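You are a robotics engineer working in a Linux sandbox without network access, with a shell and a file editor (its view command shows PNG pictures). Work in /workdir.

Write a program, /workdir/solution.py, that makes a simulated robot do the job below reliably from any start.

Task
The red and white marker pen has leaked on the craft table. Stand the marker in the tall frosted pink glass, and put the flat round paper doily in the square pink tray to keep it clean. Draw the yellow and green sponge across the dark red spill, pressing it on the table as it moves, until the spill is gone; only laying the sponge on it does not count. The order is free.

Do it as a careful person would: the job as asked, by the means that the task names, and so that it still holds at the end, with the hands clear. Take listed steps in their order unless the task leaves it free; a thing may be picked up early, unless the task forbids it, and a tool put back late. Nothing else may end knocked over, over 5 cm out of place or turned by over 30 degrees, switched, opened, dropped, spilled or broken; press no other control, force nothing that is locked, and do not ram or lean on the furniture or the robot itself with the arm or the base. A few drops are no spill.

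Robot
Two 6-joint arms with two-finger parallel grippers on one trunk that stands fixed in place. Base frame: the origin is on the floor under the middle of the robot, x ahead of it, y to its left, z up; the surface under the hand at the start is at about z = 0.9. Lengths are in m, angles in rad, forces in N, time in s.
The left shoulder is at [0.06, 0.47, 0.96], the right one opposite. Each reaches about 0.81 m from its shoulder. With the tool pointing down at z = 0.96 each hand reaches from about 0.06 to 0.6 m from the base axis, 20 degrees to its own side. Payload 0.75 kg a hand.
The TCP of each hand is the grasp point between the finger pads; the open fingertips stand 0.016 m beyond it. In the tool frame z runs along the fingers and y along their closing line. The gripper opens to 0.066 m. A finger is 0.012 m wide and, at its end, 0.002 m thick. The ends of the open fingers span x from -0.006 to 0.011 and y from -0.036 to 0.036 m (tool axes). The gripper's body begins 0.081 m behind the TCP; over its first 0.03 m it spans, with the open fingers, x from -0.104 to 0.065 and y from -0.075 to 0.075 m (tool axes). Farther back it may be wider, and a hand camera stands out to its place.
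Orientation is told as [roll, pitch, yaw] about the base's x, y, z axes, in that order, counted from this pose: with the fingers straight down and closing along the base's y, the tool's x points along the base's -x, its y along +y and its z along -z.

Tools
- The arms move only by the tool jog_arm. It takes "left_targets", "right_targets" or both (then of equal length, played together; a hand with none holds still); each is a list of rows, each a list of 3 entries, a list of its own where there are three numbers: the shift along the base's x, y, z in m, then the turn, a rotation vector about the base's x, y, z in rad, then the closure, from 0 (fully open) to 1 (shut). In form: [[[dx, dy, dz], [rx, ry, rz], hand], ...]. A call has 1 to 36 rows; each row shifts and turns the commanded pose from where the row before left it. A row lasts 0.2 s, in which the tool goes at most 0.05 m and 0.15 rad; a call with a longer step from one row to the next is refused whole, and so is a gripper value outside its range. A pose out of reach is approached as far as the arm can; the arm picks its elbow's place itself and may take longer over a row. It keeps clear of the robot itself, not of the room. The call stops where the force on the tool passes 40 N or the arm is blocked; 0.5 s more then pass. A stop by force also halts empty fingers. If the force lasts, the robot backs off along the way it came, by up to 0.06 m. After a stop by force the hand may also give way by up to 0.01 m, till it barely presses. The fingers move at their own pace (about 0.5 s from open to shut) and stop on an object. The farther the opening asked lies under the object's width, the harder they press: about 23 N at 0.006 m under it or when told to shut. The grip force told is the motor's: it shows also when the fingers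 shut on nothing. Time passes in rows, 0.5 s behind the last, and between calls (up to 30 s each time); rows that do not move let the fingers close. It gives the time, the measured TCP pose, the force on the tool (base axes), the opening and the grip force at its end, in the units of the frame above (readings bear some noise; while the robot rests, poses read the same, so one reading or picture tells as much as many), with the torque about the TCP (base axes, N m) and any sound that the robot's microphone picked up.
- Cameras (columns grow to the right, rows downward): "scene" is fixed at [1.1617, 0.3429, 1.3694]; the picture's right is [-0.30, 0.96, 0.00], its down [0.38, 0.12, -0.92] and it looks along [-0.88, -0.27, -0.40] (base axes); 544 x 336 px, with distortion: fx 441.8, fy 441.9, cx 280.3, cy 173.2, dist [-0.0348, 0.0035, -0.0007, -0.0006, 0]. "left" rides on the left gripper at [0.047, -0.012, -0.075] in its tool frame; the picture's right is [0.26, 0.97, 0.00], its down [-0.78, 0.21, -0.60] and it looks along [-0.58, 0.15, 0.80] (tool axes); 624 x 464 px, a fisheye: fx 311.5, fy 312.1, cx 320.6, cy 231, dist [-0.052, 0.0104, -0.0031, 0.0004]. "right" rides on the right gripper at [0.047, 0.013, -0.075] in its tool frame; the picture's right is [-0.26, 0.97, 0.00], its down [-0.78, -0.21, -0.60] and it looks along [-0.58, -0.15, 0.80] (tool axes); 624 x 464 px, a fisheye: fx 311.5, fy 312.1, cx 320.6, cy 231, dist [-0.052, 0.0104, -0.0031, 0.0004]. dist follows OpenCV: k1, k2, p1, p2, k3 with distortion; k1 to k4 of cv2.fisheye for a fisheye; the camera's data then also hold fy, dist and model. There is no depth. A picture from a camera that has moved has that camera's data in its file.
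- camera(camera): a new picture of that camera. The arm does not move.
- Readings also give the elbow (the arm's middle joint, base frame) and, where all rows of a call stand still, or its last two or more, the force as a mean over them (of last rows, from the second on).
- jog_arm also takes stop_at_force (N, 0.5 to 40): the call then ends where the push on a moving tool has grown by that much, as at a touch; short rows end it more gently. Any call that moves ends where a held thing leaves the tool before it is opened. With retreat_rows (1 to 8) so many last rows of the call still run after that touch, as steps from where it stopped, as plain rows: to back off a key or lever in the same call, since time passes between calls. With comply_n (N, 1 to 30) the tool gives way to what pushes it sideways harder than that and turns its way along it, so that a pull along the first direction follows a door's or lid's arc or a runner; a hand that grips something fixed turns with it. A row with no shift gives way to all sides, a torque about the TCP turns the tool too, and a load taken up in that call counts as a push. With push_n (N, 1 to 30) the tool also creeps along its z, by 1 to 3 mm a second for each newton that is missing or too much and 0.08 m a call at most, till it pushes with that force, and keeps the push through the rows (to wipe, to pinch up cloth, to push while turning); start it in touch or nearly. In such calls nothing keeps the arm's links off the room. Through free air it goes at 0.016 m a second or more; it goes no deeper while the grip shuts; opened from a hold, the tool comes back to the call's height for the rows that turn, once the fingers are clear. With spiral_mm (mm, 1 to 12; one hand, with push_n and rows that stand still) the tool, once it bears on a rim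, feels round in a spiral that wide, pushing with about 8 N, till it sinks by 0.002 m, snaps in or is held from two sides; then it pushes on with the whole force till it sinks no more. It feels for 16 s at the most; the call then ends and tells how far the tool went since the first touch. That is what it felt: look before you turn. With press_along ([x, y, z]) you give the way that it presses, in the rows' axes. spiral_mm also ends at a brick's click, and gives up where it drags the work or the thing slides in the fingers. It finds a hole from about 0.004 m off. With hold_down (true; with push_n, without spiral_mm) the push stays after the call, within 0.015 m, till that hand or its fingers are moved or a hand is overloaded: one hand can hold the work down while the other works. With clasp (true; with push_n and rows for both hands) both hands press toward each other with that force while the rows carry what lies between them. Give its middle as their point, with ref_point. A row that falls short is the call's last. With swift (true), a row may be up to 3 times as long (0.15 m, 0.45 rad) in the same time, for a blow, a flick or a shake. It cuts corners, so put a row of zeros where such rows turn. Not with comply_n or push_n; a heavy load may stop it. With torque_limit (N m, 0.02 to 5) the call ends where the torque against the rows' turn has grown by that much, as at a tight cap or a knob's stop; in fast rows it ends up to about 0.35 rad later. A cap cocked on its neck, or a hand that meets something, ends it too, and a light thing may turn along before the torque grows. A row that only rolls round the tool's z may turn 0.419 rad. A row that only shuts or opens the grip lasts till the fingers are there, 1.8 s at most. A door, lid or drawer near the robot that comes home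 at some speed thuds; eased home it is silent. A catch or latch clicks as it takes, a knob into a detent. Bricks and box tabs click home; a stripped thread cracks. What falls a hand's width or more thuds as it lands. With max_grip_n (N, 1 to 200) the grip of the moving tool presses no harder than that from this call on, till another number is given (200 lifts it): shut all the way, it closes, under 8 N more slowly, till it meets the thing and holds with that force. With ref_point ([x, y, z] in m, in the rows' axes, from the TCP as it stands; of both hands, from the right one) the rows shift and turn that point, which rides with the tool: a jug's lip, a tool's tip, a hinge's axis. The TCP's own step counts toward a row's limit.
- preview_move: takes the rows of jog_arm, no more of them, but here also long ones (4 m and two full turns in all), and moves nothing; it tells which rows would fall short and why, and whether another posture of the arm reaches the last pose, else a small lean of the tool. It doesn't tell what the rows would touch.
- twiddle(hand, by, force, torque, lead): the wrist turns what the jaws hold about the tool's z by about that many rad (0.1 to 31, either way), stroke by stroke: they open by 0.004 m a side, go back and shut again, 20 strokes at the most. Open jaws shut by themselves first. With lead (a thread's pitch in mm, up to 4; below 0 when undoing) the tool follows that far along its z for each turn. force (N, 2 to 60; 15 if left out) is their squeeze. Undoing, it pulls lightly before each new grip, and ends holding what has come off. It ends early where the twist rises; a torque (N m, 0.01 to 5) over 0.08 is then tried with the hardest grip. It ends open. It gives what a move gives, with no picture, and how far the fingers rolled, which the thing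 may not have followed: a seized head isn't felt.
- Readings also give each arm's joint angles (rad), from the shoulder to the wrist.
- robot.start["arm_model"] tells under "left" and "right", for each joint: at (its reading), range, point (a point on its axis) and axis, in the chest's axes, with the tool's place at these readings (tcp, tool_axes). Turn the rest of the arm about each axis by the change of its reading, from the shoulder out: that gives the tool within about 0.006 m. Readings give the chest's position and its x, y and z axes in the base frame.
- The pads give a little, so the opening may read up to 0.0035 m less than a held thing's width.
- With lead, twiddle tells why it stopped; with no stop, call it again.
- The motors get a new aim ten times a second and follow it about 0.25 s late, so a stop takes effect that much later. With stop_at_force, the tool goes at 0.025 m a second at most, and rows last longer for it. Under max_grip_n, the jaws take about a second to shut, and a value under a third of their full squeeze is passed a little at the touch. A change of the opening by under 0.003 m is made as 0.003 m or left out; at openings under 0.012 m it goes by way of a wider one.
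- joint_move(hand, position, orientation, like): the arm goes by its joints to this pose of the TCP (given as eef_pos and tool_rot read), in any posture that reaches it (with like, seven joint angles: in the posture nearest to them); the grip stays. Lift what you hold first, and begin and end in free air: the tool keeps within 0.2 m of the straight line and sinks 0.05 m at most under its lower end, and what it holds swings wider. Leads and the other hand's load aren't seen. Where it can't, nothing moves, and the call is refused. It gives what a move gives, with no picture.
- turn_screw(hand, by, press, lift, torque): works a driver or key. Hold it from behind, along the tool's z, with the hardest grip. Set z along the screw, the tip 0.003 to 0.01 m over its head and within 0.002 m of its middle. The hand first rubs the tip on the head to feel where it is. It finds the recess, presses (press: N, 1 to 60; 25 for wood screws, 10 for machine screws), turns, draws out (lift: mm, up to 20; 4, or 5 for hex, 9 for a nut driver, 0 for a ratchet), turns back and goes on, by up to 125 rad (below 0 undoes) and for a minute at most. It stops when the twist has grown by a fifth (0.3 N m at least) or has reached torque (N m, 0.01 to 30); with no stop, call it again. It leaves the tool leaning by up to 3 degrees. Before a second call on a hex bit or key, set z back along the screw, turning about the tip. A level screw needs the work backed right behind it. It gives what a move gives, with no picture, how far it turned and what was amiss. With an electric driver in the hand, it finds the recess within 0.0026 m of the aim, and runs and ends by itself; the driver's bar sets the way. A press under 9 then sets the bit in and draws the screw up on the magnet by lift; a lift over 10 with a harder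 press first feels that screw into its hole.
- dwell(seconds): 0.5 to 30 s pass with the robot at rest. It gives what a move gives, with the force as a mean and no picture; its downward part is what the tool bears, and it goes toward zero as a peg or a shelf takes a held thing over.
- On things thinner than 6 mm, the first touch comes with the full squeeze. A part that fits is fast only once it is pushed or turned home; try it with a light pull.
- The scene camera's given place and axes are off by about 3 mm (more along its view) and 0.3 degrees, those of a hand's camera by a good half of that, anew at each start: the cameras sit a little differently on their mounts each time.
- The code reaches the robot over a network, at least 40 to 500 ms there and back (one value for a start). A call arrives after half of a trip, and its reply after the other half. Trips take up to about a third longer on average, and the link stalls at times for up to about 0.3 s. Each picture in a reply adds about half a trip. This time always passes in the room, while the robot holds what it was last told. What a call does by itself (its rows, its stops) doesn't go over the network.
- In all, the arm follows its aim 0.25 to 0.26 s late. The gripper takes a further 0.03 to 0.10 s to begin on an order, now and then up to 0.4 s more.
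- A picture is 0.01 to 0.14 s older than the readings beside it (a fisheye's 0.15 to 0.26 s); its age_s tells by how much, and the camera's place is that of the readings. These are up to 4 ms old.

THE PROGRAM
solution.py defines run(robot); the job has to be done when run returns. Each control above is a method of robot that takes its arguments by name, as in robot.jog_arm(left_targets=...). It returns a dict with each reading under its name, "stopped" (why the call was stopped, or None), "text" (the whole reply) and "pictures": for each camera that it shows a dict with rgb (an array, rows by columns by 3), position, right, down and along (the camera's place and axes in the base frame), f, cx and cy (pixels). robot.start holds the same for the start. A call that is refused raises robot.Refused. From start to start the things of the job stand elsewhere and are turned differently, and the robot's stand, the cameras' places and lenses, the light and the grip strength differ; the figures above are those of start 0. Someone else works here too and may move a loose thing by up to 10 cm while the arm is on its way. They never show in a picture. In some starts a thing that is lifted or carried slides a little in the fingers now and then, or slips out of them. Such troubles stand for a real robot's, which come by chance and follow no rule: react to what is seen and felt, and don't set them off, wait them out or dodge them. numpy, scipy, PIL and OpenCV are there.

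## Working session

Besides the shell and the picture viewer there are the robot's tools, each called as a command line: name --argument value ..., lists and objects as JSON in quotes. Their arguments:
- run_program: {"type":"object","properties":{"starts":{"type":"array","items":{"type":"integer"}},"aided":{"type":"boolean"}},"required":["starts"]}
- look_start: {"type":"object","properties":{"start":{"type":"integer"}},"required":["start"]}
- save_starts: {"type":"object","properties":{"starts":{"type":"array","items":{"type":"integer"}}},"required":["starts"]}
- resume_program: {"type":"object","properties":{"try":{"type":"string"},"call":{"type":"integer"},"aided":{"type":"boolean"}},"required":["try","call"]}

Start 0 reads:
time_s: 0.0
left_eef_pos: [0.3966, 0.4699, 1.0894]
left_tool_rot: [0.0, 0.009, 0.004]
left_contact_force: [-0.3, 0.2, 0.1]
left_torque: [-0.03, 0.07, 0.0]
left_grip_width: 0.0659
left_finger_force: 0.0
left_joint angles: [0.0, -0.068, 0.0, 1.552, 0.0, 1.667, 0.002]
left_elbow: [0.0989, 0.4701, 1.2631]
right_eef_pos: [0.3433, -0.2397, 1.0954]
right_tool_rot: [-0.007, 0.007, 0.002]
right_contact_force: [0.9, 0.4, 1.2]
right_torque: [-0.04, 0.06, 0.03]
right_grip_width: 0.0659
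right_finger_force: 0.0
right_joint angles: [0.682, 0.033, 0.0, 1.412, 0.0, 1.707, 0.681]
right_elbow: [0.114, -0.426, 1.2581]
chest position: [0.0001, -0.0, 0.96]
chest axes: [[1.0, 0.0, 0.0], [0.0, 1.0, 0.0], [0.0, 0.0, 1.0]]
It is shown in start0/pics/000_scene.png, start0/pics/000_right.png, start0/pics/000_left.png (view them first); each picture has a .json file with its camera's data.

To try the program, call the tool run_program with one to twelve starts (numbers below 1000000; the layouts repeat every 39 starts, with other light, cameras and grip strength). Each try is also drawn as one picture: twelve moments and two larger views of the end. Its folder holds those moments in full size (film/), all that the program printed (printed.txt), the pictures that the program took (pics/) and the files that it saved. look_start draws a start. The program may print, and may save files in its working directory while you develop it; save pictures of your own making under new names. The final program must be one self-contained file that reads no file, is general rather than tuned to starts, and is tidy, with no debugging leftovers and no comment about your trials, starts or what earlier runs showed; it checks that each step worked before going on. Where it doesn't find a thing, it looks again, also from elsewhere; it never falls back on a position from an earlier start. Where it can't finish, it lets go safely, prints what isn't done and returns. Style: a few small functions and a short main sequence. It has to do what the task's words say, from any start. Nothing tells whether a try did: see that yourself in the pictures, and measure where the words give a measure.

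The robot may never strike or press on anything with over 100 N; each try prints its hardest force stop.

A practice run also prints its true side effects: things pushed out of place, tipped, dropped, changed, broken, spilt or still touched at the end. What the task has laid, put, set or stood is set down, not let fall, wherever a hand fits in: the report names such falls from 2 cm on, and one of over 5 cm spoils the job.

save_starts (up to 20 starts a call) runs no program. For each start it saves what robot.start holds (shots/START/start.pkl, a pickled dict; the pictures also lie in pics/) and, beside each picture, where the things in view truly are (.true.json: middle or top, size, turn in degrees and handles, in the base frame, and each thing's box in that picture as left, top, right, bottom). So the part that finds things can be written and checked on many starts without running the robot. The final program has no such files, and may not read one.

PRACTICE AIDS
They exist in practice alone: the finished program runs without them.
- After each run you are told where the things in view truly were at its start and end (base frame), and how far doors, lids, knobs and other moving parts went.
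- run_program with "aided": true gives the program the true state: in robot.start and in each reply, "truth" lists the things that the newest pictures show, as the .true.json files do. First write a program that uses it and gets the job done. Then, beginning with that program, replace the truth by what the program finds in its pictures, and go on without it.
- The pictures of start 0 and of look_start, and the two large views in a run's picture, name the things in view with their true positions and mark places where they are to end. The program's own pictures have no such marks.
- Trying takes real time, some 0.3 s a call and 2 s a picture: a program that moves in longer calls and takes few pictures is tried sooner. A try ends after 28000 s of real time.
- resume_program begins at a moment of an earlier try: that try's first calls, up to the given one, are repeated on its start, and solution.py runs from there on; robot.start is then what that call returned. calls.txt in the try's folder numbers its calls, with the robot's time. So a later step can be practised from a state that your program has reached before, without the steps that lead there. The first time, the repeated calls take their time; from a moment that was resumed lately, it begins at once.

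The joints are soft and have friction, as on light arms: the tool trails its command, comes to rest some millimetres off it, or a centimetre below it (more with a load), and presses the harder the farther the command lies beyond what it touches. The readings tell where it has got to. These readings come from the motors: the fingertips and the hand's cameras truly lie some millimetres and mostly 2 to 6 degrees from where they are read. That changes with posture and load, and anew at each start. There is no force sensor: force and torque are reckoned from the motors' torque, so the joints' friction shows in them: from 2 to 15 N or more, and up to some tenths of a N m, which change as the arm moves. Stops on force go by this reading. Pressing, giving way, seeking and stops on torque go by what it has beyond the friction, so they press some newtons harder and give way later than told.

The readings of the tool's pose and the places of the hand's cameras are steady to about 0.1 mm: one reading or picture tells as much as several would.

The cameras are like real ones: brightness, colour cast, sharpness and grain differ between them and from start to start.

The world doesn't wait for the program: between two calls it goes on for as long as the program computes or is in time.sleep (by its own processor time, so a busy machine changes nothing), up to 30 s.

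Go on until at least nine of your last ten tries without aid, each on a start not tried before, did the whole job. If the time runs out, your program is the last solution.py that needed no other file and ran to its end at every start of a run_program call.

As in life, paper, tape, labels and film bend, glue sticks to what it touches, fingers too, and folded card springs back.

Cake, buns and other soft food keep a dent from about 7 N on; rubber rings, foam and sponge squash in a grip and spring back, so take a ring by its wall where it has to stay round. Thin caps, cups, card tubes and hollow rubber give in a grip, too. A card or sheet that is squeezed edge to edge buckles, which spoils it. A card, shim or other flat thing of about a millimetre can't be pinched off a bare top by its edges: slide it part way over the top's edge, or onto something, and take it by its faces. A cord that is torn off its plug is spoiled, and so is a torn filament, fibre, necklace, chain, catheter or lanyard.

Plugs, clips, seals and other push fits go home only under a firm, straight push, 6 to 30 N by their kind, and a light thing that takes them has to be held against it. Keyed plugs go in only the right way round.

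```bash
cd /workdir; ls -laR . | head -50; cat start0/pics/*.json; nproc; python3 -V
```

```text
.:
total 16
drwxr-xr-x  4 agent agent 4096 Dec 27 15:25 .
drwxr-xr-x 22 root  root  4096 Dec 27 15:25 ..
drwxr-xr-x  2 agent agent 4096 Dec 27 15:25 pics
drwxr-xr-x  3 agent agent 4096 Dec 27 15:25 start0

./pics:
total 8
drwxr-xr-x 2 agent agent 4096 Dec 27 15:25 .
drwxr-xr-x 4 agent agent 4096 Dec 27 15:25 ..

./start0:
total 12
drwxr-xr-x 3 agent agent 4096 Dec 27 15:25 .
drwxr-xr-x 4 agent agent 4096 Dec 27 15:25 ..
drwxr-xr-x 2 agent agent 4096 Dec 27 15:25 pics

./start0/pics:
total 1132
drwxr-xr-x 2 agent agent   4096 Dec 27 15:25 .
drwxr-xr-x 3 agent agent   4096 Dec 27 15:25 ..
-rw-r--r-- 1 agent agent    274 Jan  1  1970 000_left.json
-rw-r--r-- 1 agent agent 385034 Jan  1  1970 000_left.png
-rw-r--r-- 1 agent agent    275 Jan  1  1970 000_right.json
-rw-r--r-- 1 agent agent 445708 Jan  1  1970 000_right.png
-rw-r--r-- 1 agent agent    278 Jan  1  1970 000_scene.json
-rw-r--r-- 1 agent agent 300560 Jan  1  1970 000_scene.png
{"position": [0.3496, 0.4563, 1.1648], "right": [-0.2595, 0.9657, 0.0024], "down": [0.7804, 0.2083, 0.5896], "along": [0.5689, 0.1548, -0.8077], "f": 311.5, "cx": 320.6, "cy": 231.0, "fy": 312.1, "dist": [-0.052, 0.0104, -0.0031, 0.0004], "model": "fisheye", "age_s": 0.203}{"position": [0.2961, -0.2271, 1.1715], "right": [0.2545, 0.967, -0.0097], "down": [0.7812, -0.1997, 0.5915], "along": [0.5701, -0.158, -0.8063], "f": 311.5, "cx": 320.6, "cy": 231.0, "fy": 312.1, "dist": [-0.052, 0.0104, -0.0031, 0.0004], "model": "fisheye", "age_s": 0.186}{"position": [1.1617, 0.3429, 1.3694], "right": [-0.2958, 0.9552, 0.0], "down": [0.3791, 0.1174, -0.9179], "along": [-0.8768, -0.2715, -0.3968], "f": 441.8, "cx": 280.3, "cy": 173.2, "fy": 441.9, "dist": [-0.0348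, 0.0035, -0.0007, -0.0006, 0], "model": "radial", "age_s": 0.088}2
Python 3.13.15
```

View /workdir/start0/pics/000_scene.png

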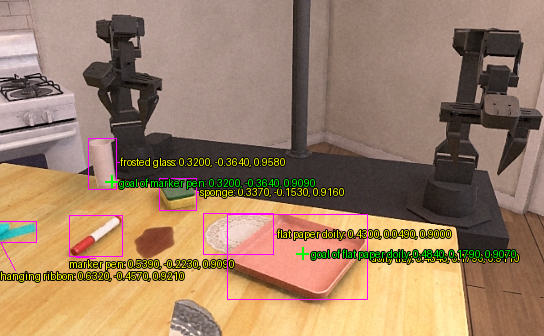

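View /workdir/start0/pics/000_right.png

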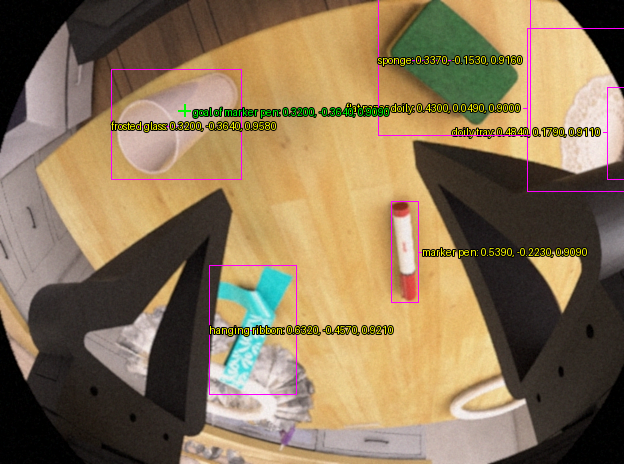

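View /workdir/start0/pics/000_left.png

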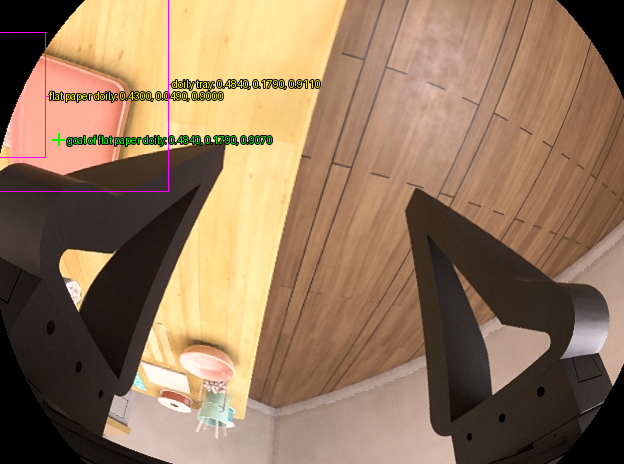

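save_starts --starts '[0,1,2,3,4,5,6,7,8,9,10,11,12,13,14,15,16,17,18,19]'

```text
shots/0: start.pkl, pics/000_scene.true.json, pics/000_right.true.json, pics/000_left.true.json
shots/1: start.pkl, pics/000_scene.true.json, pics/000_right.true.json, pics/000_left.true.json
shots/2: start.pkl, pics/000_scene.true.json, pics/000_right.true.json, pics/000_left.true.json
shots/3: start.pkl, pics/000_scene.true.json, pics/000_right.true.json, pics/000_left.true.json
shots/4: start.pkl, pics/000_scene.true.json, pics/000_right.true.json, pics/000_left.true.json
shots/5: start.pkl, pics/000_scene.true.json, pics/000_right.true.json, pics/000_left.true.json
shots/6: start.pkl, pics/000_scene.true.json, pics/000_right.true.json, pics/000_left.true.json
shots/7: start.pkl, pics/000_scene.true.json, pics/000_right.true.json, pics/000_left.true.json
shots/8: start.pkl, pics/000_scene.true.json, pics/000_right.true.json, pics/000_left.true.json
shots/9: start.pkl, pics/000_scene.true.json, pics/000_right.true.json, pics/000_left.true.json
shots/10: start.pkl, pics/000_scene.true.json, pics/000_right.true.json, pics/000_left.true.json
shots/11: start.pkl, pics/000_scene.true.json, pics/000_right.true.json, pics/000_left.true.json
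shots/12: start.pkl, pics/000_scene.true.json, pics/000_right.true.json, pics/000_left.true.json
shots/13: start.pkl, pics/000_scene.true.json, pics/000_right.true.json, pics/000_left.true.json
shots/14: start.pkl, pics/000_scene.true.json, pics/000_right.true.json, pics/000_left.true.json
shots/15: start.pkl, pics/000_scene.true.json, pics/000_right.true.json, pics/000_left.true.json
shots/16: start.pkl, pics/000_scene.true.json, pics/000_right.true.json, pics/000_left.true.json
shots/17: start.pkl, pics/000_scene.true.json, pics/000_right.true.json, pics/000_left.true.json
shots/18: start.pkl, pics/000_scene.true.json, pics/000_right.true.json, pics/000_left.true.json
shots/19: start.pkl, pics/000_scene.true.json, pics/000_right.true.json, pics/000_left.true.json
```

save_starts --starts '[20,21,22,23,24,25,26,27,28,29,30,31,32,33,34,35,36,37,38,39]'

```text
shots/20: start.pkl, pics/000_scene.true.json, pics/000_right.true.json, pics/000_left.true.json
shots/21: start.pkl, pics/000_scene.true.json, pics/000_right.true.json, pics/000_left.true.json
shots/22: start.pkl, pics/000_scene.true.json, pics/000_right.true.json, pics/000_left.true.json
shots/23: start.pkl, pics/000_scene.true.json, pics/000_right.true.json, pics/000_left.true.json
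shots/24: start.pkl, pics/000_scene.true.json, pics/000_right.true.json, pics/000_left.true.json
shots/25: start.pkl, pics/000_scene.true.json, pics/000_right.true.json, pics/000_left.true.json
shots/26: start.pkl, pics/000_scene.true.json, pics/000_right.true.json, pics/000_left.true.json
shots/27: start.pkl, pics/000_scene.true.json, pics/000_right.true.json, pics/000_left.true.json
shots/28: start.pkl, pics/000_scene.true.json, pics/000_right.true.json, pics/000_left.true.json
shots/29: start.pkl, pics/000_scene.true.json, pics/000_right.true.json, pics/000_left.true.json
shots/30: start.pkl, pics/000_scene.true.json, pics/000_right.true.json, pics/000_left.true.json
shots/31: start.pkl, pics/000_scene.true.json, pics/000_right.true.json, pics/000_left.true.json
shots/32: start.pkl, pics/000_scene.true.json, pics/000_right.true.json, pics/000_left.true.json
shots/33: start.pkl, pics/000_scene.true.json, pics/000_right.true.json, pics/000_left.true.json
shots/34: start.pkl, pics/000_scene.true.json, pics/000_right.true.json, pics/000_left.true.json
shots/35: start.pkl, pics/000_scene.true.json, pics/000_right.true.json, pics/000_left.true.json
shots/36: start.pkl, pics/000_scene.true.json, pics/000_right.true.json, pics/000_left.true.json
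shots/37: start.pkl, pics/000_scene.true.json, pics/000_right.true.json, pics/000_left.true.json
shots/38: start.pkl, pics/000_scene.true.json, pics/000_right.true.json, pics/000_left.true.json
shots/39: start.pkl, pics/000_scene.true.json, pics/000_right.true.json, pics/000_left.true.json
```

```bash
cd /workdir; ls -R shots/0; cat shots/0/pics/000_scene.true.json; echo; python3 -c "
import pickle
d=pickle.load(open('shots/0/start.pkl','rb'))
for k,v in d.items():
    if k=='pictures':
        for c,p in v.items(): print(c,{a:(b if a!='rgb' else b.shape) for a,b in p.items()})
    else: print(k,':',v)
"; pip list 2>/dev/null
```

```text
shots/0:
pics
start.pkl

shots/0/pics:
000_left.json
000_left.png
000_left.true.json
000_right.json
000_right.png
000_right.true.json
000_scene.json
000_scene.png
000_scene.true.json
{"time_s": 0.0, "things": [{"name": "marker pen", "centre": [0.539, -0.223, 0.909], "size": [0.135, 0.02, 0.018], "yaw": -1.0, "tilt": 0, "foot_top_z": [0.9, 0.918], "box": [69, 215, 122, 256]}, {"name": "pink tumbler", "top": [0.32, -0.364, 0.909], "size": [0.03, 0.03], "yaw": -69.0}, {"name": "flat paper doily", "centre": [0.43, 0.049, 0.9], "corners": [[0.38, -0.02, 0.9], [0.499, 0.0, 0.9], [0.479, 0.118, 0.9], [0.36, 0.098, 0.9]], "top_z": 0.9, "own_corners": [[0.479, 0.118, 0.9], [0.36, 0.098, 0.9], [0.38, -0.02, 0.9], [0.499, 0.0, 0.9]], "lies_open": 1.0, "box": [203, 213, 273, 254]}, {"name": "doily tray", "centre": [0.484, 0.179, 0.911], "size": [0.2, 0.2, 0.022], "yaw": 76.0, "tilt": 0, "foot_top_z": [0.9, 0.922], "box": [227, 214, 367, 299]}, {"name": "sponge", "centre": [0.337, -0.153, 0.916], "corners": [[0.324, -0.205, 0.903], [0.39, -0.145, 0.917], [0.35, -0.101, 0.903], [0.284, -0.161, 0.903]], "top_z": 0.932, "box": [159, 178, 196, 210]}, {"name":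 "frosted glass", "centre": [0.32, -0.364, 0.958], "size": [0.052, 0.051, 0.115], "yaw": -69.0, "tilt": 0, "foot_top_z": [0.9, 1.015], "box": [88, 138, 116, 189]}, {"name": "hanging ribbon", "centre": [0.632, -0.457, 0.921], "corners": [[0.683, -0.523, 0.976], [0.713, -0.5, 0.977], [0.554, -0.362, 0.9], [0.546, -0.488, 0.9]], "top_z": 0.993, "own_corners": [[0.531, -0.392, 0.9], [0.554, -0.362, 0.9], [0.582, -0.497, 0.9], [0.546, -0.488, 0.9]], "lies_open": 0.54, "box": [-5, 221, 36, 242]}]}
stopped : None
text : time_s: 0.0
left_eef_pos: [0.3966, 0.4699, 1.0894]
left_tool_rot: [0.0, 0.009, 0.004]
left_contact_force: [-0.3, 0.2, 0.1]
left_torque: [-0.03, 0.07, 0.0]
left_grip_width: 0.0659
left_finger_force: 0.0
left_joint angles: [0.0, -0.068, 0.0, 1.552, 0.0, 1.667, 0.002]
left_elbow: [0.0989, 0.4701, 1.2631]
right_eef_pos: [0.3433, -0.2397, 1.0954]
right_tool_rot: [-0.007, 0.007, 0.002]
right_contact_force: [0.9, 0.4, 1.2]
right_torque: [-0.04, 0.06, 0.03]
right_grip_width: 0.0659
right_finger_force: 0.0
right_joint angles: [0.682, 0.033, 0.0, 1.412, 0.0, 1.707, 0.681]
right_elbow: [0.114, -0.426, 1.2581]
chest position: [0.0001, -0.0, 0.96]
chest axes: [[1.0, 0.0, 0.0], [0.0, 1.0, 0.0], [0.0, 0.0, 1.0]]
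time_s : 0.0
left_eef_pos : [0.3966, 0.4699, 1.0894]
left_tool_rot : [0.0, 0.009, 0.004]
left_contact_force : [-0.3, 0.2, 0.1]
left_torque : [-0.03, 0.07, 0.0]
left_grip_width : 0.0659
left_finger_force : 0.0
left_joint angles : [0.0, -0.068, 0.0, 1.552, 0.0, 1.667, 0.002]
left_elbow : [0.0989, 0.4701, 1.2631]
right_eef_pos : [0.3433, -0.2397, 1.0954]
right_tool_rot : [-0.007, 0.007, 0.002]
right_contact_force : [0.9, 0.4, 1.2]
right_torque : [-0.04, 0.06, 0.03]
right_grip_width : 0.0659
right_finger_force : 0.0
right_joint angles : [0.682, 0.033, 0.0, 1.412, 0.0, 1.707, 0.681]
right_elbow : [0.114, -0.426, 1.2581]
chest position : [0.0001, -0.0, 0.96]
chest axes : [[1.0, 0.0, 0.0], [0.0, 1.0, 0.0], [0.0, 0.0, 1.0]]
scene {'position': array([1.1617, 0.3429, 1.3694]), 'right': array([-0.2958,  0.9552,  0.    ]), 'down': array([ 0.3791,  0.1174, -0.9179]), 'along': array([-0.8768, -0.2715, -0.3968]), 'f': 441.8, 'cx': 280.3, 'cy': 173.2, 'fy': 441.9, 'dist': array([-0.0348,  0.0035, -0.0007, -0.0006,  0.    ]), 'model': 'radial', 'age_s': 0.088, 'rgb': (336, 544, 3)}
right {'position': array([ 0.2961, -0.2271,  1.1715]), 'right': array([ 0.2545,  0.967 , -0.0097]), 'down': array([ 0.7812, -0.1997,  0.5915]), 'along': array([ 0.5701, -0.158 , -0.8063]), 'f': 311.5, 'cx': 320.6, 'cy': 231.0, 'fy': 312.1, 'dist': array([-0.052 ,  0.0104, -0.0031,  0.0004]), 'model': 'fisheye', 'age_s': 0.186, 'rgb': (464, 624, 3)}
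left {'position': array([0.3496, 0.4563, 1.1648]), 'right': array([-0.2595,  0.9657,  0.0024]), 'down': array([0.7804, 0.2083, 0.5896]), 'along': array([ 0.5689,  0.1548, -0.8077]), 'f': 311.5, 'cx': 320.6, 'cy': 231.0, 'fy': 312.1, 'dist': array([-0.052 ,  0.0104, -0.0031,  0.0004]), 'model': 'fisheye', 'age_s': 0.203, 'rgb': (464, 624, 3)}
arm_model : {'left': {'at': [-0.00035, -0.06737, 0.0, 1.55142, 0.0, 1.66609, 0.00262], 'range': [[-3.05433, 3.05433], [-1.81514, 1.22173], [0.0, 0.0], [0.03491, 3.10669], [-3.05433, 3.05433], [-1.8326, 2.19911], [-3.05433, 3.05433]], 'point': [[0.06, 0.47, -0.0481], [0.06, 0.47, 0.0], [0.06, 0.47, 0.0], [0.0992, 0.47, 0.3033], [0.2985, 0.4701, 0.3206], [0.3981, 0.4701, 0.3293], [0.3972, 0.4701, 0.2246]], 'axis': [[0.0, 0.0, -1.0], [-0.0004, 1.0, 0.0], [0.0, 0.0, 0.0], [-0.0004, 1.0, 0.0], [-0.9962, -0.0004, -0.0866], [-0.0004, 1.0, -0.0001], [0.0087, 0.0001, 1.0]], 'slides': [False, False, False, False, False, False, False], 'tcp': [0.3964, 0.4701, 0.1296], 'tool_axes': [[-1.0, -0.0037, 0.0079], [-0.0037, 1.0, -0.0001], [-0.0079, -0.0001, -1.0]]}, 'right': {'at': [0.68277, 0.03351, 0.0, 1.41249, -0.0007, 1.70693, 0.68033], 'range': [[-3.05433, 3.05433], [-1.81514, 1.22173], [0.0, 0.0], [0.03491, 3.10669], [-3.05433, 3.05433], [-1.8326, 2.19911], [-3.05433, 3.05433]], 'point': [[0.06, -0.47, -0.048], [0.06, -0.47, 0.0], [0.06, -0.47, 0.0], [0.114, -0.4261, 0.2978], [0.2679, -0.3009, 0.3227], [0.3449, -0.2383, 0.3352], [0.344, -0.2391, 0.2304]], 'axis': [[0.0, 0.0, 1.0], [-0.6309, 0.7758, 0.0], [0.0, 0.0, 0.0], [-0.6309, 0.7758, 0.0], [0.7698, 0.626, 0.1244], [-0.6309, 0.7759, -0.0006], [-0.0084, -0.0077, -0.9999]], 'slides': [False, False, False, False, False, False, False], 'tcp': [0.3433, -0.2398, 0.1354], 'tool_axes': [[-1.0, -0.0015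, 0.0076], [-0.0016, 1.0, -0.0077], [-0.0076, -0.0077, -0.9999]]}}
```

```bash
cd /workdir; cat > ov.py <<'E'
import json,glob,pickle,numpy as np,cv2
for s in range(40):
    th={}
    for c in ['scene','left','right']:
        for t in json.load(open(f'shots/{s}/pics/000_{c}.true.json'))['things']:
            th[t['name']]=t
    d=pickle.load(open(f'shots/{s}/start.pkl','rb'))
    o=f'{s:2d} '
    for n in ['marker pen','frosted glass','flat paper doily','doily tray','sponge']:
        t=th.get(n)
        if t is None: o+=f'{n[:5]} NONE '; continue
        o+=f"{n[:5]} {t['centre']} {t.get('yaw','')} | "
    print(o)
    print('     L',d['left_eef_pos'],'R',d['right_eef_pos'],'cam',d['pictures']['scene']['position'],[ (n,t.get('centre')) for n,t in th.items() if n not in ['marker pen','frosted glass','flat paper doily','doily tray','sponge','pink tumbler']])
ims=[cv2.imread(f'shots/{s}/pics/000_scene.png') for s in range(40)]
print(set(i.shape for i in ims))
for k in range(0,40,12):
    l=[cv2.putText(cv2.resize(i,(544,336)),str(k+j),(5,20),0,0.7,(0,255,0),2) for j,i in enumerate(ims[k:k+12])]
    while len(l)<12: l.append(np.zeros_like(l[0]))
    cv2.imwrite(f'pics/ov{k}.png',np.vstack([np.hstack(l[i:i+3]) for i in range(0,12,3)]))
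E
python3 ov.py
```

```text
 0 marke [0.539, -0.223, 0.909] -1.0 | frost [0.32, -0.364, 0.958] -69.0 | flat  [0.43, 0.049, 0.9]  | doily [0.484, 0.179, 0.911] 76.0 | spong [0.337, -0.153, 0.916]  | 
     L [0.3966, 0.4699, 1.0894] R [0.3433, -0.2397, 1.0954] cam [1.1617 0.3429 1.3694] [('hanging ribbon', [0.632, -0.457, 0.921])]
 1 marke [0.465, -0.261, 0.909] 141.0 | frost [0.329, -0.421, 0.958] 96.0 | flat  [0.43, 0.05, 0.9]  | doily [0.451, 0.305, 0.911] -70.0 | spong [0.343, -0.069, 0.916]  | 
     L [0.2848, 0.056, 1.094] R [0.2964, -0.1941, 1.0962] cam [1.2839 0.1915 1.2411] []
 2 marke [0.538, -0.298, 0.909] -148.0 | frost [0.372, -0.325, 0.958] -101.0 | flat  [0.43, 0.05, 0.9]  | doily [0.547, 0.225, 0.911] -66.0 | spong [0.377, -0.113, 0.916]  | 
     L [0.2855, 0.0536, 1.0942] R [0.327, -0.2608, 1.0964] cam [ 1.0672 -0.5276  1.4152] [('hanging ribbon', [0.632, -0.457, 0.921])]
 3 marke [0.342, -0.314, 0.909] -150.0 | frost [0.427, -0.43, 0.958] 78.0 | flat  [0.38, -0.001, 0.9]  | doily [0.424, 0.119, 0.911] -145.0 | spong [0.337, -0.089, 0.917]  | 
     L [0.301, 0.4704, 1.1572] R [0.3093, -0.282, 1.1711] cam [-0.5074 -0.3599  1.2034] [('hanging ribbon', [0.582, -0.507, 0.921])]
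 4 marke [0.317, -0.278, 0.909] 111.0 | frost [0.299, -0.401, 0.958] 128.0 | flat  [0.38, 0.05, 0.9]  | doily [0.477, 0.342, 0.911] -15.0 | spong [0.26, -0.063, 0.916]  | 
     L [0.396, 0.4694, 1.0909] R [0.347, -0.2342, 1.0954] cam [1.5548 0.0374 1.6038] [('hanging ribbon', [0.582, -0.457, 0.921]), ('bead dish', [0.79, 0.39, 0.917])]
 5 marke [0.301, -0.206, 0.909] -174.0 | frost [0.318, -0.414, 0.958] -146.0 | flat  [0.38, 0.049, 0.9]  | doily [0.391, 0.171, 0.911] 81.0 | spong [0.293, -0.051, 0.916]  | 
     L [0.2876, 0.0418, 1.0937] R [0.3707, -0.3802, 1.124] cam [ 0.883  -0.7402  1.2036] [('hanging ribbon', [0.582, -0.457, 0.921])]
 6 marke [0.365, -0.165, 0.909] -173.0 | frost [0.344, -0.266, 0.958] 105.0 | flat  [0.379, 0.1, 0.9]  | doily [0.467, 0.212, 0.911] 64.0 | spong [0.269, -0.028, 0.916]  | 
     L [0.2778, 0.0843, 1.0946] R [0.2855, -0.2097, 1.1431] cam [ 1.0737 -0.3756  1.3591] [('hanging ribbon', [0.582, -0.407, 0.921])]
 7 marke [0.504, -0.275, 0.909] 93.0 | frost [0.36, -0.433, 0.958] 105.0 | flat  [0.38, 0.05, 0.9]  | doily [0.438, 0.305, 0.911] -45.0 | spong [0.348, -0.174, 0.916]  | 
     L [0.2887, 0.0303, 1.0933] R [0.3457, -0.2762, 1.0963] cam [1.1081 0.5657 1.3053] [('hanging ribbon', [0.582, -0.457, 0.921])]
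 8 marke [0.442, -0.29, 0.909] -137.0 | frost [0.326, -0.346, 0.958] 173.0 | flat  [0.43, 0.05, 0.9]  | doily [0.483, 0.241, 0.911] 61.0 | spong [0.348, -0.031, 0.916]  | 
     L [0.2861, 0.0495, 1.0939] R [0.3016, -0.1861, 1.0952] cam [ 1.4142 -0.6042  1.4451] []
 9 marke [0.478, -0.18, 0.909] -162.0 | frost [0.364, -0.368, 0.958] -55.0 | flat  [0.38, 0.1, 0.9]  | doily [0.417, 0.385, 0.911] 67.0 | spong [0.336, -0.179, 0.916]  | 
     L [0.2817, 0.071, 1.0945] R [0.3292, -0.2586, 1.0963] cam [0.3124 1.0175 1.2128] [('hanging ribbon', [0.582, -0.407, 0.921])]
10 marke [0.385, -0.239, 0.909] 170.0 | frost [0.436, -0.428, 0.958] 110.0 | flat  [0.38, 0.1, 0.9]  | doily [0.475, 0.279, 0.911] -139.0 | spong [0.301, -0.075, 0.916]  | 
     L [0.2867, 0.047, 1.0942] R [0.2696, -0.2303, 1.155] cam [0.8431 0.8137 1.2508] [('hanging ribbon', [0.582, -0.407, 0.921])]
11 marke [0.331, -0.023, 0.909] 177.0 | frost [0.375, -0.216, 0.958] 150.0 | flat  [0.38, 0.299, 0.9]  | doily [0.486, 0.439, 0.911] 42.0 | spong [0.325, 0.089, 0.916]  | 
     L [0.3022, 0.1849, 1.1436] R [0.279, -0.0798, 1.121] cam [ 0.8573 -0.6062  1.4353] [('hanging ribbon', [0.582, -0.207, 0.921])]
12 marke [0.344, -0.135, 0.909] -148.0 | frost [0.426, -0.305, 0.958] 67.0 | flat  [0.43, 0.05, 0.9]  | doily [0.422, 0.36, 0.911] 74.0 | spong [0.317, -0.021, 0.916]  | 
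     L [0.2838, 0.06, 1.0944] R [0.2635, -0.1213, 1.0952] cam [ 0.9877 -0.572   1.2394] []
13 marke [0.304, -0.221, 0.909] -89.0 | frost [0.452, -0.402, 0.958] -15.0 | flat  [0.43, 0.05, 0.9]  | doily [0.438, 0.268, 0.911] -164.0 | spong [0.313, -0.079, 0.916]  | 
     L [0.2851, 0.0548, 1.0942] R [0.3798, -0.3365, 1.0956] cam [1.1278 0.3345 1.4431] [('hanging ribbon', [0.632, -0.457, 0.921])]
14 marke [0.471, -0.184, 0.909] 55.0 | frost [0.311, -0.403, 0.958] 78.0 | flat  [0.38, 0.1, 0.9]  | doily [0.374, 0.317, 0.911] -60.0 | spong [0.268, -0.1, 0.916]  | 
     L [0.2827, 0.0646, 1.0951] R [0.3096, -0.1722, 1.0955] cam [ 0.8695 -0.7171  1.3226] [('hanging ribbon', [0.582, -0.407, 0.921])]
15 marke [0.422, -0.272, 0.909] 86.0 | frost [0.311, -0.332, 0.958] -175.0 | flat  [0.38, 0.1, 0.9]  | doily [0.434, 0.305, 0.911] -166.0 | spong [0.334, -0.102, 0.916]  | 
     L [0.2866, 0.0461, 1.0941] R [0.3379, -0.2466, 1.0965] cam [0.9891 0.5618 1.4452] [('hanging ribbon', [0.582, -0.407, 0.921])]
16 marke [0.506, -0.305, 0.909] 162.0 | frost [0.489, -0.531, 0.958] -163.0 | flat  [0.429, 0.0, 0.9]  | doily [0.529, 0.151, 0.911] 32.0 | spong [0.337, -0.183, 0.916]  | 
     L [0.3969, 0.4695, 1.0914] R [0.3477, -0.3005, 1.096] cam [1.3641 0.2099 1.3763] [('hanging ribbon', [0.632, -0.507, 0.921])]
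17 marke [0.408, -0.319, 0.909] 143.0 | frost [0.298, -0.396, 0.958] 163.0 | flat  [0.38, 0.0, 0.9]  | doily [0.509, 0.237, 0.911] 77.0 | spong [0.292, -0.164, 0.916]  | 
     L [0.2886, 0.0362, 1.0946] R [0.3684, -0.4142, 1.096] cam [ 1.1715 -0.3046  1.4519] [('hanging ribbon', [0.582, -0.507, 0.921])]
18 marke [0.441, -0.152, 0.909] -176.0 | frost [0.388, -0.348, 0.958] 26.0 | flat  [0.38, 0.099, 0.9]  | doily [0.352, 0.207, 0.911] 124.0 | spong [0.314, -0.131, 0.916]  | 
     L [0.2887, 0.0317, 1.0935] R [0.3314, -0.2553, 1.0965] cam [0.2692 0.7985 1.357 ] [('hanging ribbon', [0.582, -0.407, 0.921])]
19 marke [0.461, -0.363, 0.909] 31.0 | frost [0.348, -0.347, 0.958] -115.0 | flat  [0.43, 0.05, 0.9]  | doily [0.533, 0.328, 0.911] -163.0 | spong [0.382, -0.181, 0.916]  | 
     L [0.3973, 0.4692, 1.1346] R [0.3096, -0.2817, 1.1393] cam [1.2831 0.2567 1.3673] [('hanging ribbon', [0.632, -0.457, 0.921])]
20 marke [0.347, -0.327, 0.909] -160.0 | frost [0.349, -0.431, 0.958] -85.0 | flat  [0.38, -0.001, 0.9]  | doily [0.372, 0.114, 0.911] 53.0 | spong [0.275, -0.206, 0.916]  | 
     L [0.3003, 0.4703, 1.1537] R [0.3298, -0.3967, 1.1579] cam [1.0846 0.5365 1.3271] [('hanging ribbon', [0.582, -0.507, 0.921])]
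21 marke [0.302, -0.25, 0.909] 151.0 | frost [0.418, -0.267, 0.958] 66.0 | flat  [0.38, 0.1, 0.9]  | doily [0.355, 0.183, 0.911] 15.0 | spong [0.271, -0.085, 0.916]  | 
     L [0.2867, 0.045, 1.0946] R [0.2927, -0.1992, 1.1251] cam [ 0.6265 -0.7298  1.2509] [('hanging ribbon', [0.582, -0.407, 0.921])]
22 marke [0.5, -0.227, 0.909] 42.0 | frost [0.39, -0.337, 0.958] -123.0 | flat  [0.43, 0.05, 0.9]  | doily [0.395, 0.335, 0.911] -8.0 | spong [0.303, -0.229, 0.916]  | 
     L [0.2865, 0.0467, 1.0948] R [0.2936, -0.1987, 1.0954] cam [1.1018 0.5259 1.3231] []
23 marke [0.395, -0.332, 0.909] -131.0 | frost [0.254, -0.414, 0.958] -89.0 | flat  [0.38, 0.0, 0.9]  | doily [0.356, 0.194, 0.911] 7.0 | spong [0.307, -0.139, 0.916]  | 
     L [0.3007, 0.4697, 1.1584] R [0.2986, -0.2939, 1.1835] cam [1.1427 0.2693 1.3894] [('hanging ribbon', [0.582, -0.507, 0.921])]
24 marke [0.4, -0.256, 0.909] -4.0 | frost [0.361, -0.371, 0.958] 31.0 | flat  [0.38, -0.001, 0.9]  | doily [0.478, 0.135, 0.911] -8.0 | spong [0.337, -0.145, 0.916]  | 
     L [0.3969, 0.4706, 1.0918] R [0.397, -0.316, 1.0959] cam [1.1979 0.1169 1.4095] [('hanging ribbon', [0.582, -0.507, 0.921]), ('bead dish', [0.79, 0.34, 0.917])]
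25 marke [0.47, -0.225, 0.909] 17.0 | frost [0.273, -0.321, 0.958] -174.0 | flat  [0.38, 0.1, 0.9]  | doily [0.499, 0.343, 0.911] -117.0 | spong [0.288, -0.044, 0.916]  | 
     L [0.2859, 0.0493, 1.0945] R [0.3043, -0.182, 1.0954] cam [ 0.8912 -0.7205  1.2101] [('hanging ribbon', [0.582, -0.407, 0.921])]
26 marke [0.44, -0.294, 0.909] -148.0 | frost [0.276, -0.32, 0.958] -42.0 | flat  [0.38, 0.05, 0.9]  | doily [0.5, 0.237, 0.911] -36.0 | spong [0.288, -0.128, 0.916]  | 
     L [0.2851, 0.0558, 1.115] R [0.337, -0.2482, 1.0956] cam [-0.4388 -0.4443  1.3395] [('hanging ribbon', [0.582, -0.457, 0.921])]
27 marke [0.507, -0.227, 0.909] -170.0 | frost [0.414, -0.471, 0.958] 150.0 | flat  [0.38, 0.05, 0.9]  | doily [0.439, 0.259, 0.911] 76.0 | spong [0.288, -0.173, 0.916]  | 
     L [0.3975, 0.4691, 1.1315] R [0.2751, -0.2238, 1.136] cam [ 1.2393 -0.2564  1.4121] [('hanging ribbon', [0.582, -0.457, 0.921])]
28 marke [0.352, 0.013, 0.909] 127.0 | frost [0.364, -0.227, 0.958] -168.0 | flat  [0.38, 0.3, 0.9]  | doily [0.412, 0.425, 0.911] 162.0 | spong [0.304, 0.162, 0.916]  | 
     L [0.3286, 0.2594, 1.0961] R [0.2852, -0.0545, 1.0943] cam [ 0.7875 -0.6256  1.4393] [('hanging ribbon', [0.582, -0.207, 0.921]), ('pinched doily', [0.712, 0.341, 0.917])]
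29 marke [0.436, -0.182, 0.909] 92.0 | frost [0.361, -0.31, 0.958] 33.0 | flat  [0.43, 0.05, 0.9]  | doily [0.455, 0.311, 0.911] 24.0 | spong [0.323, -0.159, 0.916]  | 
     L [0.2879, 0.0387, 1.094] R [0.3025, -0.1847, 1.0963] cam [1.227  0.3291 1.2647] []
30 marke [0.555, -0.201, 0.909] 18.0 | frost [0.365, -0.378, 0.958] 123.0 | flat  [0.431, 0.049, 0.9]  | doily [0.44, 0.136, 0.911] 56.0 | spong [0.389, -0.08, 0.916]  | 
     L [0.3973, 0.4697, 1.1219] R [0.2965, -0.1945, 1.1276] cam [ 0.969  -0.5608  1.4343] []
31 marke [0.461, -0.366, 0.909] 79.0 | frost [0.316, -0.433, 0.958] 166.0 | flat  [0.43, 0.049, 0.9]  | doily [0.43, 0.144, 0.911] -12.0 | spong [0.336, -0.12, 0.916]  | 
     L [0.2881, 0.0357, 1.0935] R [0.3067, -0.3414, 1.1751] cam [0.9133 0.5164 1.3748] [('hanging ribbon', [0.632, -0.457, 0.921])]
32 marke [0.291, -0.246, 0.909] 13.0 | frost [0.359, -0.354, 0.958] 177.0 | flat  [0.38, 0.1, 0.9]  | doily [0.367, 0.275, 0.911] -102.0 | spong [0.351, -0.04, 0.916]  | 
     L [0.2879, 0.0386, 1.0938] R [0.2959, -0.1946, 1.096] cam [0.7918 0.7393 1.2783] [('hanging ribbon', [0.582, -0.407, 0.921])]
33 marke [0.423, -0.239, 0.909] 126.0 | frost [0.273, -0.447, 0.958] 126.0 | flat  [0.38, 0.05, 0.9]  | doily [0.399, 0.296, 0.911] 179.0 | spong [0.275, -0.211, 0.916]  | 
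     L [0.3965, 0.471, 1.0922] R [0.3363, -0.2485, 1.0957] cam [1.4483 0.5301 1.406 ] [('hanging ribbon', [0.582, -0.457, 0.921]), ('bead dish', [0.79, 0.39, 0.917])]
34 marke [0.394, -0.342, 0.909] 31.0 | frost [0.485, -0.51, 0.958] -46.0 | flat  [0.43, 0.0, 0.9]  | doily [0.54, 0.19, 0.911] -92.0 | spong [0.34, -0.059, 0.916]  | 
     L [0.2876, 0.0411, 1.0937] R [0.3114, -0.2797, 1.1306] cam [1.2733 0.1639 1.3235] [('hanging ribbon', [0.632, -0.507, 0.921])]
35 marke [0.423, -0.233, 0.909] -161.0 | frost [0.309, -0.39, 0.958] 31.0 | flat  [0.38, 0.05, 0.9]  | doily [0.382, 0.235, 0.911] 142.0 | spong [0.281, -0.027, 0.916]  | 
     L [0.2849, 0.0552, 1.0948] R [0.3419, -0.241, 1.0961] cam [ 1.1468 -0.2327  1.4084] [('hanging ribbon', [0.582, -0.457, 0.921])]
36 marke [0.336, 0.014, 0.909] 136.0 | frost [0.303, -0.219, 0.958] 41.0 | flat  [0.38, 0.299, 0.9]  | doily [0.409, 0.386, 0.911] 158.0 | spong [0.306, 0.182, 0.916]  | 
     L [0.3069, 0.2841, 1.1272] R [0.2866, -0.0454, 1.094] cam [ 0.8425 -0.6125  1.392 ] [('hanging ribbon', [0.582, -0.207, 0.921])]
37 marke [0.322, -0.267, 0.909] -24.0 | frost [0.283, -0.372, 0.958] -27.0 | flat  [0.38, 0.05, 0.9]  | doily [0.379, 0.35, 0.911] -79.0 | spong [0.31, -0.053, 0.916]  | 
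     L [0.2827, 0.0665, 1.0938] R [0.3236, -0.2652, 1.0966] cam [ 1.074  -0.4866  1.2434] [('hanging ribbon', [0.582, -0.457, 0.921])]
38 marke [0.433, -0.238, 0.909] 143.0 | frost [0.546, -0.304, 0.958] -143.0 | flat  [0.43, 0.05, 0.9]  | doily [0.492, 0.306, 0.911] -129.0 | spong [0.323, -0.006, 0.916]  | 
     L [0.2796, 0.0755, 1.0943] R [0.3103, -0.1711, 1.0955] cam [1.2784 0.9125 1.4328] []
39 marke [0.539, -0.223, 0.909] -1.0 | frost [0.32, -0.364, 0.958] -69.0 | flat  [0.43, 0.049, 0.9]  | doily [0.484, 0.179, 0.911] 76.0 | spong [0.337, -0.153, 0.916]  | 
     L [0.2848, 0.0572, 1.116] R [0.3207, -0.2684, 1.0965] cam [ 0.2814 -0.9019  1.3171] [('hanging ribbon', [0.632, -0.457, 0.921])]
{(336, 544, 3)}
```

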